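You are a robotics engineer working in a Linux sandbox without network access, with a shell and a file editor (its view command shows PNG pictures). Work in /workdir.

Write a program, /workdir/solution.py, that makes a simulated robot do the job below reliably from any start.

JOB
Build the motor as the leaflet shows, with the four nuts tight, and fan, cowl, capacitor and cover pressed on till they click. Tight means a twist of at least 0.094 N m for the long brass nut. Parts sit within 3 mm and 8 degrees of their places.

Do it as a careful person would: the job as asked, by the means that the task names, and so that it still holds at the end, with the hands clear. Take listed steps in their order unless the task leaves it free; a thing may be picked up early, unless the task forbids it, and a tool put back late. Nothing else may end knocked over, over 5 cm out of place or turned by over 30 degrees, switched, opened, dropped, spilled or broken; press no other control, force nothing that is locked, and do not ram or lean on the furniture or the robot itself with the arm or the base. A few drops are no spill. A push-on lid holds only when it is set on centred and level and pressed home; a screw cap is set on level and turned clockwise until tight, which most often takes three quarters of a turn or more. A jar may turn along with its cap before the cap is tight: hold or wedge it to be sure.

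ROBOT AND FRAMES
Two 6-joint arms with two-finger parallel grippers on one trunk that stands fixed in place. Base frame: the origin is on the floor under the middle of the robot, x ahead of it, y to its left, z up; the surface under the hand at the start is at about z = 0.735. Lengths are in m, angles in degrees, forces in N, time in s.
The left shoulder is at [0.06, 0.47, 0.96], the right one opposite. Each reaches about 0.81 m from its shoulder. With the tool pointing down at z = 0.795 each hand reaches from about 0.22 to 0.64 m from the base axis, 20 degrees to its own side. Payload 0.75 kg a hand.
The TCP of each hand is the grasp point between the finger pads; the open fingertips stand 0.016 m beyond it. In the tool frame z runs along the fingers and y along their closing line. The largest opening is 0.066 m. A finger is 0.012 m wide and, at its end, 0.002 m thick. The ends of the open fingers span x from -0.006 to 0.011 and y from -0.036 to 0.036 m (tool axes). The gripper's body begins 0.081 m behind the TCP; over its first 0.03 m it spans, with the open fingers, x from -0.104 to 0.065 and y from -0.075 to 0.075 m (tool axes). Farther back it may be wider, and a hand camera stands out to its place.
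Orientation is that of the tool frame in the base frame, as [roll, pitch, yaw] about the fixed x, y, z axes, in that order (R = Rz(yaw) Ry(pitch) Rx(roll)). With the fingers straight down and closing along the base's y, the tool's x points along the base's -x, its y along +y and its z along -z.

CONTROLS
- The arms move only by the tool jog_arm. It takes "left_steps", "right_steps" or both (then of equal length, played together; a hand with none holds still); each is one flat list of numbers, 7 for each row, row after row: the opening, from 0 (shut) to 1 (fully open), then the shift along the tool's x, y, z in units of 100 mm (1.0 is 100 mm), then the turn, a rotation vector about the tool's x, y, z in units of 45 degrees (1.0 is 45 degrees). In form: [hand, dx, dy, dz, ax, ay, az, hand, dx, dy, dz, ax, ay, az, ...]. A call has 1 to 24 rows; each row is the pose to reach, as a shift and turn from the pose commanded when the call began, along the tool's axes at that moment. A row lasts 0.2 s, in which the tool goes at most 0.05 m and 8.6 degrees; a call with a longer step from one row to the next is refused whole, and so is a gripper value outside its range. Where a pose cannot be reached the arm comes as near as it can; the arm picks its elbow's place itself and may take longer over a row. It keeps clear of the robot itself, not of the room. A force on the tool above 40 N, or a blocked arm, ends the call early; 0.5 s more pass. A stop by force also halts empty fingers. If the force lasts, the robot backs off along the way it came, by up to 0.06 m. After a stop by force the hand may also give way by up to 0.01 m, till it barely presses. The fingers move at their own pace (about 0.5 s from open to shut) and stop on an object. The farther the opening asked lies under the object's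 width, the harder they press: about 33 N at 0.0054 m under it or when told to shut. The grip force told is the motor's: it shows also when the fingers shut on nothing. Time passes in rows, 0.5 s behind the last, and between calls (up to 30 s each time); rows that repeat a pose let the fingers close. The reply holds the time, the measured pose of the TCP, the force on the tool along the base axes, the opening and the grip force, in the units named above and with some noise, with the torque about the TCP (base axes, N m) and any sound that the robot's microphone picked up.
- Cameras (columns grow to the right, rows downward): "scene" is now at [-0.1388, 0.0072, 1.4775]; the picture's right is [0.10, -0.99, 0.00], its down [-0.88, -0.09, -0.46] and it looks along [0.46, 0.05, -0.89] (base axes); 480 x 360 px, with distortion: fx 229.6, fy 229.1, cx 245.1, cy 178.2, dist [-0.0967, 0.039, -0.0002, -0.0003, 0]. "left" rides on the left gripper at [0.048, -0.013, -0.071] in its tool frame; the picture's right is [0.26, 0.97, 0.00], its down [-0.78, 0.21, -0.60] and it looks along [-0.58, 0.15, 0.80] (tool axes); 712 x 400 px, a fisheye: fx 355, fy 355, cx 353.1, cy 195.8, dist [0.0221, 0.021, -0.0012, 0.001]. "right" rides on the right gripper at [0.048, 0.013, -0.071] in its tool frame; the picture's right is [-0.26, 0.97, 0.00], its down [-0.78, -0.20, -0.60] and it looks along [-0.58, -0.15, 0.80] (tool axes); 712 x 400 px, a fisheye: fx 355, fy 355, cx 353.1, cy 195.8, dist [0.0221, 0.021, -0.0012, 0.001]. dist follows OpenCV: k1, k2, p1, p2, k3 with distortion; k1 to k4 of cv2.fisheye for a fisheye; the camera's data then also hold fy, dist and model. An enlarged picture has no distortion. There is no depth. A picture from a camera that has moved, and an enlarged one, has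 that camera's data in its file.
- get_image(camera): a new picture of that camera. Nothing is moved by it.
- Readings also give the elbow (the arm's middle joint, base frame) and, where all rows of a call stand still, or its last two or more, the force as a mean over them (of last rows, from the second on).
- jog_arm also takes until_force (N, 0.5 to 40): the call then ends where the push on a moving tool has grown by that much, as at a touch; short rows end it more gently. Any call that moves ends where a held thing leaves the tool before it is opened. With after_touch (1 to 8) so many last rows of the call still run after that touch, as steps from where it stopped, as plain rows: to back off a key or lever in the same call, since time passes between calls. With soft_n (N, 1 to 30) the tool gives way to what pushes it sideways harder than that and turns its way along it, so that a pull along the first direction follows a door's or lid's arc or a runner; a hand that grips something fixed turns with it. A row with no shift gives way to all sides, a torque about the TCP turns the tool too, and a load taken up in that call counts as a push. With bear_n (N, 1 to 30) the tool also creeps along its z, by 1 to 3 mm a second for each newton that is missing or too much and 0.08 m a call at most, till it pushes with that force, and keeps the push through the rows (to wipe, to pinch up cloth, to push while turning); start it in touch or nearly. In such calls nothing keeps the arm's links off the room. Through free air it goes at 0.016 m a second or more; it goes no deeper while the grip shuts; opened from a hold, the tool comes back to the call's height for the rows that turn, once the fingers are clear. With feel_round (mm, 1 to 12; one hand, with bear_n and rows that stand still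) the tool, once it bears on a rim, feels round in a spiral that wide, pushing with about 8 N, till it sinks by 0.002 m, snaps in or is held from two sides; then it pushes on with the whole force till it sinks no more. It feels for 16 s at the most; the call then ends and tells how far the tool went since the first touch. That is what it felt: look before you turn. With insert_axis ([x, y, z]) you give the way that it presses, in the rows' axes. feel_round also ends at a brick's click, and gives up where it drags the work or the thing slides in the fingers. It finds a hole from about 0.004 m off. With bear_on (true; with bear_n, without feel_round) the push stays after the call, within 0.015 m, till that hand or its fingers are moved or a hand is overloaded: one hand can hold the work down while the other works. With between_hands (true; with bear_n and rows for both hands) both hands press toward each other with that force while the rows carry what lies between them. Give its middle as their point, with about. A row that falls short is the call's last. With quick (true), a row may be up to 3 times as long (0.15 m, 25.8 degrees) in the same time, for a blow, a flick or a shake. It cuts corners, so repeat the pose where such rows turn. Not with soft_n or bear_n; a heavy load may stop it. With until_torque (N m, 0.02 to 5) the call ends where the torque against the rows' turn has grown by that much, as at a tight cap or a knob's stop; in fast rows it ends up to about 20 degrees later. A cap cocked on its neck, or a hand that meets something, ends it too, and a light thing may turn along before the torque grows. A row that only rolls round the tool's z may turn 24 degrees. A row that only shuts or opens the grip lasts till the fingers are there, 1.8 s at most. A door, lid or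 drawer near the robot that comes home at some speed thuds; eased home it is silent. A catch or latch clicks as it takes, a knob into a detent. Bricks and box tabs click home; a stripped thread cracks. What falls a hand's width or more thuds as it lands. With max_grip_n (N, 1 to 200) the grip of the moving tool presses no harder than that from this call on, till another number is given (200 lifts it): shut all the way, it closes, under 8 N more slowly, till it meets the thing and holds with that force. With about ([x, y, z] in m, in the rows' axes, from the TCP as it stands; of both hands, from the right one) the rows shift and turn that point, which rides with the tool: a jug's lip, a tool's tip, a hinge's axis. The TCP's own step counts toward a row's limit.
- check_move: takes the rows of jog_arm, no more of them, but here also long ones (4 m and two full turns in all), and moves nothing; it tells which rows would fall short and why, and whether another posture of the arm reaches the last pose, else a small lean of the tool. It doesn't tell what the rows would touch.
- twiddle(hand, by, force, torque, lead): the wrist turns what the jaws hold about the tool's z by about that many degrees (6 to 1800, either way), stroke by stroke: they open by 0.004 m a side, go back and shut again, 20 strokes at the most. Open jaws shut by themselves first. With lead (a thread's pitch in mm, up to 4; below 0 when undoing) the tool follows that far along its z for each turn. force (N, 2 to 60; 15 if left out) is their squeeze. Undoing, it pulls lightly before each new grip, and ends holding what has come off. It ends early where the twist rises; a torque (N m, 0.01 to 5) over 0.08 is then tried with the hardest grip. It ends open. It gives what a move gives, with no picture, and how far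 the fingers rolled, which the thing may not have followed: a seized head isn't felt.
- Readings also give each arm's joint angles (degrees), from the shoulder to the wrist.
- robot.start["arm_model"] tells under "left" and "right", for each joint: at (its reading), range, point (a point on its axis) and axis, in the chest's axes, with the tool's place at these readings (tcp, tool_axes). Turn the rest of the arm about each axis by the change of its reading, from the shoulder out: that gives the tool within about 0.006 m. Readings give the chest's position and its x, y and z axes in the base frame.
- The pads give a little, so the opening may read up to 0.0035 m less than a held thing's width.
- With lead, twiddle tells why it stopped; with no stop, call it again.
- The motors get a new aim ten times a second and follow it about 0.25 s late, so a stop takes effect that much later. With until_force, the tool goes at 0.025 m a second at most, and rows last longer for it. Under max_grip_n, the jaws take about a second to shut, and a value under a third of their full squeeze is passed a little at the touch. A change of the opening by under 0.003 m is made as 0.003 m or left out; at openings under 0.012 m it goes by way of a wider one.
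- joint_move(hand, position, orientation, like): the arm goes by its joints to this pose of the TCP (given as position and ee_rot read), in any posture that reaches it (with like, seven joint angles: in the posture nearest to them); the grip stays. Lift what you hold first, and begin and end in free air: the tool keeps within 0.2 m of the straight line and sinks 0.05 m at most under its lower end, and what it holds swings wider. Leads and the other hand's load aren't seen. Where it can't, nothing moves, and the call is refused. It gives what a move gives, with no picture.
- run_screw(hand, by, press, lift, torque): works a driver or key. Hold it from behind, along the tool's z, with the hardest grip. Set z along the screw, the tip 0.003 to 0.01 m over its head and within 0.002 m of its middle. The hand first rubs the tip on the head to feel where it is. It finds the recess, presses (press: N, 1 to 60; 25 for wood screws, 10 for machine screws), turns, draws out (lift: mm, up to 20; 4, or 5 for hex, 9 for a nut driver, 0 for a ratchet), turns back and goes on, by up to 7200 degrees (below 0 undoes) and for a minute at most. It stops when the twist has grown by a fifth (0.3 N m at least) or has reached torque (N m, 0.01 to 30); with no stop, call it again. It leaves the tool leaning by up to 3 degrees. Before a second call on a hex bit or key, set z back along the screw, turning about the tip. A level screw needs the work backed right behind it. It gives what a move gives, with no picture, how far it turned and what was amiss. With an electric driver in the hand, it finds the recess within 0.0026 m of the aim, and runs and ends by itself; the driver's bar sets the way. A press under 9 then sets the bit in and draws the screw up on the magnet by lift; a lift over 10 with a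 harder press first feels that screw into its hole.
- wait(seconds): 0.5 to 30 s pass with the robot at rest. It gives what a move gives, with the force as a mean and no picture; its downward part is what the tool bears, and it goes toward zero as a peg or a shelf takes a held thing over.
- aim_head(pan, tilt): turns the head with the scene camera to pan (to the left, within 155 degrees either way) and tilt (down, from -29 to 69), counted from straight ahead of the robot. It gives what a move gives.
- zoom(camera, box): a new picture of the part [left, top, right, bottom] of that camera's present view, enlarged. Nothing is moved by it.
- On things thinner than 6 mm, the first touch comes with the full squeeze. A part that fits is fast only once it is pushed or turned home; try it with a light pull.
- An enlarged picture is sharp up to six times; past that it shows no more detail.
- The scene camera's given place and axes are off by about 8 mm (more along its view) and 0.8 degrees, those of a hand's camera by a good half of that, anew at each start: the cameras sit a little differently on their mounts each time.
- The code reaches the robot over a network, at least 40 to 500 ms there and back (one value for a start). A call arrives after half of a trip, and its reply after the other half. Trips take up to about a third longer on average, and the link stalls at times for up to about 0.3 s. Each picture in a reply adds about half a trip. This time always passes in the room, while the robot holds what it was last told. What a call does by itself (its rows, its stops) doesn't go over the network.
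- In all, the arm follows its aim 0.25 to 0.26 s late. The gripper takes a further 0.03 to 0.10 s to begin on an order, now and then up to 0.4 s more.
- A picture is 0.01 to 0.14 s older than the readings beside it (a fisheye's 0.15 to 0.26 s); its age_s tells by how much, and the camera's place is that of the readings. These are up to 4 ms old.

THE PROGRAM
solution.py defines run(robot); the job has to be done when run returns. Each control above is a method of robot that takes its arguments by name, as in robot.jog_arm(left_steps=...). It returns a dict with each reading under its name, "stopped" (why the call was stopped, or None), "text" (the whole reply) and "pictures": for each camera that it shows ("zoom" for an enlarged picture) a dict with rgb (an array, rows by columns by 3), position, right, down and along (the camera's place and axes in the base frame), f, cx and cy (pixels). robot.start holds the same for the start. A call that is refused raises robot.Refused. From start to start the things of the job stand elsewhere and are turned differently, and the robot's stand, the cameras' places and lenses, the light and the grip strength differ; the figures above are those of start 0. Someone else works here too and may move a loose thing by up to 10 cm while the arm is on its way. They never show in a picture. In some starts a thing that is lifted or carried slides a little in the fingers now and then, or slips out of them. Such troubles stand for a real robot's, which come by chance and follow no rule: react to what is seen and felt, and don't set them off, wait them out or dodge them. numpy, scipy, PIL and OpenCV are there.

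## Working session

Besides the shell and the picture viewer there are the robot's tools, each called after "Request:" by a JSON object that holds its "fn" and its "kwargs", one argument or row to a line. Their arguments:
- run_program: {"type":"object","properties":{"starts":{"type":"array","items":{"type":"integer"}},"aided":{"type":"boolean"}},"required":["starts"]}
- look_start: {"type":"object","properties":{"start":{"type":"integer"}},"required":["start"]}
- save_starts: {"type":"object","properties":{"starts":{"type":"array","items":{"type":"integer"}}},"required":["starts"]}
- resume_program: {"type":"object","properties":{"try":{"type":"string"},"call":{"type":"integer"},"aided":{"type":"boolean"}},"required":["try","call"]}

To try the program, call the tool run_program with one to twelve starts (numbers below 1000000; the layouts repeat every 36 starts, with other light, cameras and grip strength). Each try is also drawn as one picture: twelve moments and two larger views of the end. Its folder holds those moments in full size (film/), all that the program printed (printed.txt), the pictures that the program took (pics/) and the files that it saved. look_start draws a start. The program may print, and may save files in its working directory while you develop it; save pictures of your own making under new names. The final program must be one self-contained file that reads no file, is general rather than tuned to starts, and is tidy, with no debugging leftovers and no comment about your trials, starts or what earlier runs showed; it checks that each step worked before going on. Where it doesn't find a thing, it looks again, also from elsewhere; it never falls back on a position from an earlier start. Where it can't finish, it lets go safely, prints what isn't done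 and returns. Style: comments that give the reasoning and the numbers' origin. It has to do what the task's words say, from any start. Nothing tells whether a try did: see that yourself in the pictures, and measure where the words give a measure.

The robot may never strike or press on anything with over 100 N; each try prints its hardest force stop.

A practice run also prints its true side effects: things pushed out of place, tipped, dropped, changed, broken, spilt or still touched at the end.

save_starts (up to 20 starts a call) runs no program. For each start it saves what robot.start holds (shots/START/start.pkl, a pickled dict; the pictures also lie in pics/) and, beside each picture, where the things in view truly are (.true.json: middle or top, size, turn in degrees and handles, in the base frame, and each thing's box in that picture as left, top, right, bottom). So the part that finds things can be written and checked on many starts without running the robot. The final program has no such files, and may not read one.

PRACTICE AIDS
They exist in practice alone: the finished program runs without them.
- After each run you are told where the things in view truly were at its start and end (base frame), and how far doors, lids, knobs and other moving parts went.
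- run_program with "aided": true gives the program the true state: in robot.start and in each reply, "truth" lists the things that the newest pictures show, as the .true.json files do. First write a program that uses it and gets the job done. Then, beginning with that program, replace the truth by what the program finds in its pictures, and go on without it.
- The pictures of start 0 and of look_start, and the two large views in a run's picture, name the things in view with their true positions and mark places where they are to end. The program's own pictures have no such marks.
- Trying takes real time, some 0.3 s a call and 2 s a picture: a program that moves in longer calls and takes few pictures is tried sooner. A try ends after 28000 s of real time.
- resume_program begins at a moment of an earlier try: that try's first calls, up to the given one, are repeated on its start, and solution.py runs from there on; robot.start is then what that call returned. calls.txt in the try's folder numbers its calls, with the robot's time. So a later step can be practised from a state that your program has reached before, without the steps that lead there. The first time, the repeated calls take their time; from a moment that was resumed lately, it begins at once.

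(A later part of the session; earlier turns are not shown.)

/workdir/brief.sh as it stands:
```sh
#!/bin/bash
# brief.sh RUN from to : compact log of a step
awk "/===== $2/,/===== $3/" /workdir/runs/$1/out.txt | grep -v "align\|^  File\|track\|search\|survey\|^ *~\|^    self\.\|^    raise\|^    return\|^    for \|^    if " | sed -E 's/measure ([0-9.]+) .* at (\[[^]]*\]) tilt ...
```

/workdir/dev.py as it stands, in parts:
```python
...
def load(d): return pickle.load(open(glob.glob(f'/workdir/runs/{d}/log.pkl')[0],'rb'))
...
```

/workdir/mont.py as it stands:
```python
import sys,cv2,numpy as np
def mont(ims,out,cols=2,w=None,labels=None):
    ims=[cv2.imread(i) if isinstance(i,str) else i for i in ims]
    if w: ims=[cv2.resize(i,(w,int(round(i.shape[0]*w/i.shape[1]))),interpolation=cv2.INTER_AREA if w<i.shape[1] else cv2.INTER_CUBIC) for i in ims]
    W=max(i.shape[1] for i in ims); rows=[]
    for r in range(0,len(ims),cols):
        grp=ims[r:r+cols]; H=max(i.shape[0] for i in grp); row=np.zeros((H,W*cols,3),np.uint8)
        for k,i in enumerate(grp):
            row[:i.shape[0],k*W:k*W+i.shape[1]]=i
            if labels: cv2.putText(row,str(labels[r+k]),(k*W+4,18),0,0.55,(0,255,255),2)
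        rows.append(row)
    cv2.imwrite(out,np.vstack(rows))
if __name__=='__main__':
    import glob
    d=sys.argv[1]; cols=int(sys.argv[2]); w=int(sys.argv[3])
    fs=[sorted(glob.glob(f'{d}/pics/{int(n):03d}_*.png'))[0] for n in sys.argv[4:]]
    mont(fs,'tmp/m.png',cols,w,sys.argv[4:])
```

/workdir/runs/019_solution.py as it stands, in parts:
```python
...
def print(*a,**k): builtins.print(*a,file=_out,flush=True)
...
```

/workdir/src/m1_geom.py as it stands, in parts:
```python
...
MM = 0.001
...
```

```bash
cd /workdir && ./brief.sh 024_start734 "wave" "stator" 110; echo; grep -n "measure" runs/024_start721/out.txt | tail -7 | cut -c1-150; echo; ./brief.sh 024_start738 "stator" "rotor" 130
```

```text
===== wave spring t=113 call 67
plan t=113 wave spring right lean 35 head 45 cost 8.3|L [(1.0)] [-0.1 0.5 -0. ] at [-125.1 160.5 8. ] tilt 0.2
plan t=156 wave spring right lean 35 head 45 cost 8.4|G [-0.2 0.7 -1.4] w 24.1 force 11.2|m 0.9 [-125.0 159.7 36.8] 1.7
carry wave spring right lean 35 head 44 cost 3.7|m 0.9 [-0.5 -1.7 77.9] 1.6|m 0.8 [ 0.1 -0.4 56.7] 1.0|m 0.9 [ 0.1 -0.4 41.6] 2.1|===== lower bearing t=227 call 97
plan t=227 bearing left lean 40 head -45 cost 6.4|L [(0.81)] [1.1 0.4 0.4] at [-123.8 280.4 6.4] tilt 0.6
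plan t=247 bearing left lean 40 head -45 cost 6.5|! jog_arm {'stopped in row 1 (left hand)': 'the held thing left the tool; the commanded pose is now the measur|G [ 1.5 -0.9 -5.9] w 0.0 force 22.4
t=258 the fingers missed the bearing
plan t=285 bearing left lean 35 head -45 cost 6.5|L [(0.85)] [0.0 0.0 0.0] at [-124.9 220.0 6.0] tilt 0.0
plan t=302 bearing left lean 35 head -45 cost 6.5|G [-0.3 0.2 0.0] w 24.8 force 28.7|m 0.8 [-123.8 219.1 37.3 ] 0.5
carry bearing left lean 35 head -45 cost 3.9|m 0.8 [ 1.6 0.6 76.0] 0.2|m 0.8 [-0.1 -0.1 52.9] 0.2|m 0.9 [ 0.0 -0.4 50.8] 0.2|m 0.4 [-0.1 -0.1 47.9 ] 5.6|m 0.8 [ 0.5 -0.5 48.0] 13.8|m 0.7 [ 0.6 -1.7 79.7] 14.1
t=362 the bearing has shifted in the fingers|m 0.7 [ 0.4 -3.0 108.7] 14.3
carry bearing left lean 35 head -60 cost 9.9 -> spot [-120. 80.] lying False tilt 15|m 0.8 [-119.9 81.4 25.6] 15.1|sink [-122.3 82.5 2.5] s2.3 F-1.0 2.3 5.7|sink [-122.1 82.0 0.0] s2.1 F-0.6 1.2 3.3
plan t=397 bearing right lean 35 head 45 cost 6.1|L [(0.87)] [-1.0 0.6 0.1] at [-121.0 80.6 0.1] tilt 0.1
plan t=422 bearing right lean 35 head 45 cost 6.1|G [-1.3 0.1 -0.2] w 24.8 force 29.0|m 0.9 [-122.6 80.8 28.2] 0.1
carry bearing right lean 35 head 45 cost 4.8|m 0.7 [-1.4 1.4 74.6] 0.0|m 0.8 [-0.8 0.1 53.2] 0.4|m 0.8 [-0.1 -0.2 48.7] 0.5|m 0.8 [ 0.1 -0.1 43.2] 1.9|===== stator t=480 call 226|
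197:   measure 0.61 [-0.15 -0.15  0.69] [ 0.35  0.06 -0.02] at [ -1.8  -0.5 168.6] tilt 0.4
202:   measure 0.64 [-0.12 -0.62 -0.46] [-1.77  1.25  0.03] at [  3.62  -0.25 142.87] tilt 1.0
206:   measure 0.25 [0.62 0.92 0.2 ] [ -0.01  -4.5  125.69] at [  0.62   0.92 133.4 ] tilt 3.7
207:   measure 0.45 [ 1.22 -0.1   6.66] [10.52 35.09 34.99] at [  1.22  -0.1  139.86] tilt 36.0
227:   measure 0.21 [-0.16 -0.31 -0.13] [ -0.42   1.26 153.48] at [ -0.16  -0.31 133.07] tilt 1.0
228:   measure 0.57 [-0.09 -0.02  5.83] [22.28 12.   40.08] at [ -0.09  -0.02 139.03] tilt 24.8
240:   measure 0.65 [ 0.2  -0.06  0.89] [ 0.06 -0.06 43.84] at [  0.2   -0.06 134.09] tilt 0.1

===== stator t=226 call 129
plan t=226 stator right lean 50 head -0 cost 7.1 drag [ -22.1 -117.9 0. ]|L [(0.16), (0.13), (0.27), (0.04)] [29.1 50.2 18. ] at [188.0 -34.7 17.9] tilt 90.2
t=246 the stator is not where it was
plan t=294 stator right lean 35 head 90 cost 3.6 drag [-69.6 -39.4 0. ]|L [(0.75)] [ 2.9 2.7 -0.5] at [ 217.0 -132.2 -12.7] tilt 0.3
plan t=300 stator right lean 35 head 90 cost 3.6 drag [-69.5 -39.4 0. ]|G [-0.5 0.4 -0.8 ] w 59.8 force 29.4|m 0.2 [ 150.9 -173.9 19.3] 0.5|m 0.7 [ 170.7 -159.8 18.2] 23.8
carry stator right lean 35 head 60 cost 4.4 -> spot [-120. 0.] lying False tilt 0|m 0.8 [-118.7 0.3 27.5 ] 0.3|sink [-119.4 1.1 -0.1] s1.3 F1.3 0.7 -1.9|sink [-118.9 1.6 -0.2] s2.2 F-1.7 -1.7 1.8|sink [-118.8 1.8 -0.2] s4.4 F-1.3 -3.1 4.9
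plan t=343 stator right lean 25 head 90 cost 1.4|L [(0.77)] [ 0.5 1.5 -0.4] at [-119.4 1.5 -0.4] tilt 0.1
plan t=346 stator right lean 25 head 90 cost 1.4|G [-0.6 -0.0 -0.9] w 59.3 force 29.1|m 0.8 [-119.1 0.6 27.8] 0.4
carry stator right lean 25 head 90 cost 0.6|m 0.7 [ 1.2 -0.9 78.2] 0.3|m 0.6 [ 0.5 -0.4 50.2] 0.1|sink [-0.3 0.1 43.9] s-0.3 F-0.2 0.2 -4.8|sink [-0.0 0.3 42.6] s1.5 F0.3 0.2 -5.3|sink [-0.2 0.7 41.8] s2.7 F0.0 -0.8 -1.5|m 0.7 [-0.1 0.1 41.7] 0.4|===== rotor t=388 call 212|
```

```bash
cd /workdir && ./brief.sh 024_start735 "stator" "upper" 110; echo; echo; ./brief.sh 024_start736 "lower" "stator" 110; echo; ./brief.sh 024_start736 "upper" "top" 110; echo; ./brief.sh 024_start727 "rotor" "upper" 110
```

```text
===== stator t=230 call 136
plan t=230 stator right lean 20 head 90 cost 1.5 drag [-31.6 -24.5 0. ]|L [(0.84)] [-0.6 0.7 0.0] at [-49.1 153.2 -0.4] tilt 0.3
plan t=250 stator right lean 20 head 90 cost 1.5 drag [-31.6 -24.5 0. ]|G [-0.2 -0.3 -0.8] w 59.6 force 33.8|! jog_arm {'stopped in row 5 (right hand)': 'the held thing left the tool; the commanded pose is now the measu|! jog_arm {'stopped in row 1 (right hand)': 'the held thing left the tool; the commanded pose is now the measu
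t=269 the stator has slipped out of the fingers
plan t=280 stator right lean 15 head 90 cost 0.9 drag [-10.3 -17.1 0. ]|L [(0.86)] [ 0.1 0.9 -0.2] at [-75.9 130.2 -0.3] tilt 0.3
plan t=293 stator right lean 15 head 90 cost 0.9 drag [-10.3 -17.1 0. ]|G [-1.8 0.2 -0.9 ] w 59.3 force 33.1|m 0.8 [-86.3 112.4 28.1] 0.3
carry stator right lean 15 head 82 cost 0.2|m 0.7 [-0.0 -0.5 76.6] 0.2|m 0.6 [-0.0 1.3 49.8] 0.7|m 0.7 [ 0.6 -0.7 50.9] 0.6|sink [ 0.0 -0.8 44.9] s0.0 F-0.1 0.0 -4.8|sink [ 0.5 -0.5 41.8] s0.7 F-0.3 -0.8 -0.4|m 0.8 [ 0.2 -0.4 41.7 ] 0.2|===== rotor t=350 call 212
plan t=350 rotor left lean 45 head -53 cost 4.2|L [(0.83)] [-0.3 0.0 -0.1] at [-112.8 333.3 -0.3] tilt 0.1
plan t=361 rotor left lean 45 head -53 cost 4.3|G [ 0.5 0.2 -0.2] w 9.2 force 32.7|! jog_arm {'stopped in row 6 (left hand)': 'the held thing left the tool; the commanded pose is now the measur
t=382 the rotor has slipped out of the fingers
plan t=393 rotor left lean 45 head -53 cost 4.2|L [(0.82)] [-0.4 -0.3 -0.2] at [-113.2 333.8 -0.4] tilt 0.2
plan t=404 rotor left lean 45 head -53 cost 4.3|G [ 0.0 -0.6 0.0] w 9.4 force 32.5|m 0.8 [-113.1 333.7 30.4] 0.3
carry rotor left lean 45 head -52 cost 0.6|m 0.7 [ 0.0 -0.1 88.1] 0.6|m 0.6 [-0.1 -0.8 63.0] 0.4|sink [-0.2 -2.2 57.6] s0.6 F1.3 1.0 -0.2|sink [ 1.1 -2.5 53.9] s2.3 F0.2 0.5 -1.7|sink [ 0.6 -1.4 46.8] s-1.1 F0.3 -1.0 -0.7|sink [ 0.4 -0.8 39.0] s-1.8 F-0.2 -0.4 -0.7|sink [ 0.6 -1.0 33.9] s0.9 F0.3 0.6 -0.7|sink [ 0.2 -0.9 27.7] s-0.2 F-1.1 0.3 -1.5|sink [ 0.4 -1.0 21.5] s-0.2 F1.0 -0.5 -1.9|sink [ 0.7 -1.5 17.5] s0.7 F0.1 -0.4 -0.4|m 0.8 [ 0.4 -0.3 17.2 ] 0.2|===== upper bearing t=456 call 283|

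===== lower bearing t=146 call 97
plan t=146 bearing left lean 40 head -45 cost 4.3|L [(0.81)] [ 0.1 -0.7 -0. ] at [-124.8 279.2 6. ] tilt 0.1
plan t=167 bearing left lean 40 head -45 cost 4.3|G [-0.2 -0.6 -0.5 ] w 24.1 force 30.2|m 0.8 [-123.9 280.5 36.0] 0.1
carry bearing left lean 40 head -45 cost 1.1|! jog_arm {'heard': 'thud', 'stopped in row 10 (left hand)': 'the held thing left the tool; the commanded pose
t=187 the bearing has slipped out of the fingers
plan t=204 bearing left lean 40 head -45 cost 4.3|L [(0.74)] [-0.0 -0.4 -0.0] at [-125.0 219.5 5.9] tilt 0.1
plan t=214 bearing left lean 40 head -45 cost 4.3|G [-0.2 0.5 -0.7] w 23.9 force 30.0|m 0.8 [-125.7 220.7 36.0] 0.4
carry bearing left lean 40 head -45 cost 1.1|m 0.7 [-0.7 0.6 76.4] 1.8|m 0.7 [-0.1 0.6 51.9] 0.2|m 0.8 [-0.5 0.5 48.8] 0.2|m 0.8 [-0.4 0.4 43.2] 0.8|===== stator t=259 call 163|
===== upper bearing t=398 call 256
plan t=398 bearing left lean 40 head -53 cost 3.0|L [(0.79)] [-0.4 -0.3 0.1] at [-72.7 162. 0.1] tilt 0.7
plan t=413 bearing left lean 40 head -53 cost 3.0|G [ 0.4 -0.4 -0.8] w 23.9 force 29.8|m 0.7 [-71.0 163.4 28.1] 1.9
carry bearing left lean 40 head -38 cost 0.4|m 0.7 [ 2.3 -0.4 171.7] 2.3|m 0.8 [ 0.3 0.0 17.1] 0.2|m 0.6 [ 0.1 -1.2 146.8 ] 1.1|m 0.6 [ 0.8 -0.1 147.3] 1.3|sink [ -0.0 0.8 138.9] s-2.4 F-1.4 2.9 0.3|! jog_arm {'stopped in row 3 (left hand)': 'the held thing left the tool; the commanded pose is now the measur
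t=461 the bearing has slipped out of the fingers|m 0.8 [ -0.4 -0.6 104.0] 1.9|===== top end shield t=465 call 301|
===== rotor t=309 call 183
plan t=309 rotor left lean 50 head -38 cost 5.3|L [(0.8)] [-0.8 -0.2 -0.2] at [-12.5 309.8 -0.4] tilt 0.0
plan t=319 rotor left lean 50 head -38 cost 5.3|G [ 0.8 -0.7 1.2] w 9.5 force 31.2|m 0.7 [-13.7 310.1 28.5] 0.8
carry rotor left lean 50 head -60 cost 1.5|m 0.5 [ 2.8 -2.2 86.4] 2.4|m 0.5 [ 2.6 -4.8 86.5] 3.5
t=346 the rotor has shifted in the fingers|m 0.8 [ 2.4 -2.5 101.6] 2.5
carry rotor left lean 50 head -45 cost 1.8|m 0.7 [ 1.0 -2.4 93.2 ] 1.3|m 0.7 [ 0.5 0.0 62.9] 0.5|sink [ 1.8 0.1 57.4] s0.5 F-1.4 0.2 0.1|sink [ 1.4 -0.1 50.4] s-1.0 F0.7 0.0 -0.7|sink [ 1.5 -0.6 46.2] s1.8 F1.1 -1.2 -0.6|sink [ 1.5 -0.8 40.1] s-0.1 F0.6 -0.9 -1.4|sink [ 1.5 -0.6 34.3] s0.2 F0.6 -0.6 0.2|sink [ 1.3 -0.7 27.9] s-0.4 F0.1 -1.3 -1.6|sink [ 1.5 -0.5 23.2] s1.3 F0.6 -0.8 -1.3|sink [ 1.8 -0.8 17.4] s0.2 F0.3 0.5 0.6|m 0.8 [-0.2 0.5 17.2] 0.1|===== upper bearing t=388 call 235|
```

```bash
cd /workdir && python3 - <<'EOF'
from dev import *
log,notes=load('024_start734')
idx=[i for i,l in enumerate(log) if l[2].get('time_s') and 246<l[2]['time_s']<259]
for i,tag,k in notes:
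    if tag=='close_in' and idx[0]<=i<=idx[-1]: print(i,k['first']/MM,k['miss']/MM,k['axes'][2],k['offset']/MM,np.degrees(k['q']))
for i in idx:
    n,k,r=log[i]
    if n=='jog_arm': print(i,r['time_s'],np.array(r['left_position'])*1000,r['left_contact_force'],r['left_gripper_width'],r['stopped'],len(k['left_steps'])//7,np.array(k['left_steps'][-7:-3])*100)
    else: print(i,n)
print(sum(1 for l in open('runs/024_start734/out.txt') if 'survey' in l)); 
EOF
grep "survey" runs/024_start734/out.txt | cut -c1-900
```

```text
107 [-1.05  0.86 -0.39] [-0.08  0.27  0.41] [0.56 0.33 0.76] [ 0.63 -0.52  0.23] [-18.74  34.61 109.91 -29.59  68.14 153.95]
102 246.6 [339.3 303.1 806.1] [0.6, -0.3, 1.6] 0.066 None 5 [100.    43.46  -3.56  59.31]
104 250.0 [338.  303.4 804.6] [-1.2, -0.1, 0.0] 0.038 None 1 [57.27  0.    0.    0.  ]
105 251.2 [336.6 295.3 793.4] [-2.5, 0.7, 1.7] 0.038 None 2 [57.27  2.09  7.47 13.35]
106 253.1 [327.7 291.6 784.5] [0.9, -0.2, 2.0] 0.038 None 5 [57.27 -3.2  -2.41 16.55]
107 255.3 [319.8 285.2 774.7] [1.2, 0.2, 0.6] 0.038 None 7 [57.27 -1.24  1.65 14.59]
108 257.1 [323.2 288.1 777.2] [1.1, -0.3, 3.1] 0.0 stopped in row 1 (left hand): the held thing left the tool; the commanded pose is now the measured one 1 [0. 0. 0. 0.]
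109 258.2 [323.2 288.  777.1] [2.3, 3.7, 8.0] 0.0 None 1 [ 0.   -3.11  2.59  6.17]
2
survey: missing [] [('stato', [-50, 190, -1], 0), ('cowl', [-174, 6, 0], 0), ('cover', [125, -57, 0], 1), ('top e', [148, 225, 0], 0), ('fan', [149, 78, 0], 1), ('rotor', [21, 261, 0], 1), ('capac', [-36, -238, 0], 0), ('nut', [41, -253, 0], 1), ('nut', [28, -206, 0], 1), ('nut', [-158, -59, 0], 1), ('nut', [11, -117, 0], 1), ('beari', [-125, 220, 6], 0), ('beari', [-125, 280, 6], 0), ('wave ', [-125, 160, 8], 0), ('washe', [-130, -150, 8], 0), ('washe', [-130, -198, 8], 0), ('washe', [-130, -246, 8], 0), ('washe', [-130, -294, 8], 0), ('sling', [85, 280, 6], 0)]
survey: missing [] [('stato', [-50, 190, -1], 0), ('cowl', [-174, 6, 0], 0), ('cover', [125, -57, 0], 1), ('top e', [148, 225, 0], 0), ('fan', [149, 78, 0], 1), ('rotor', [21, 261, 0], 1), ('capac', [-36, -238, 0], 0), ('nut', [41, -253, 0], 1), ('nut', [28, -206, 0], 1), ('nut', [-158, -59, 0], 1), ('nut', [11, -117, 0], 1), ('beari', [-125, 220, 6], 0), ('beari', [-124, 280, 6], 1), ('washe', [-130, -150, 8], 0), ('washe', [-130, -198, 8], 0), ('washe', [-130, -246, 8], 0), ('washe', [-130, -294, 8], 0), ('sling', [85, 280, 6], 0)]
```

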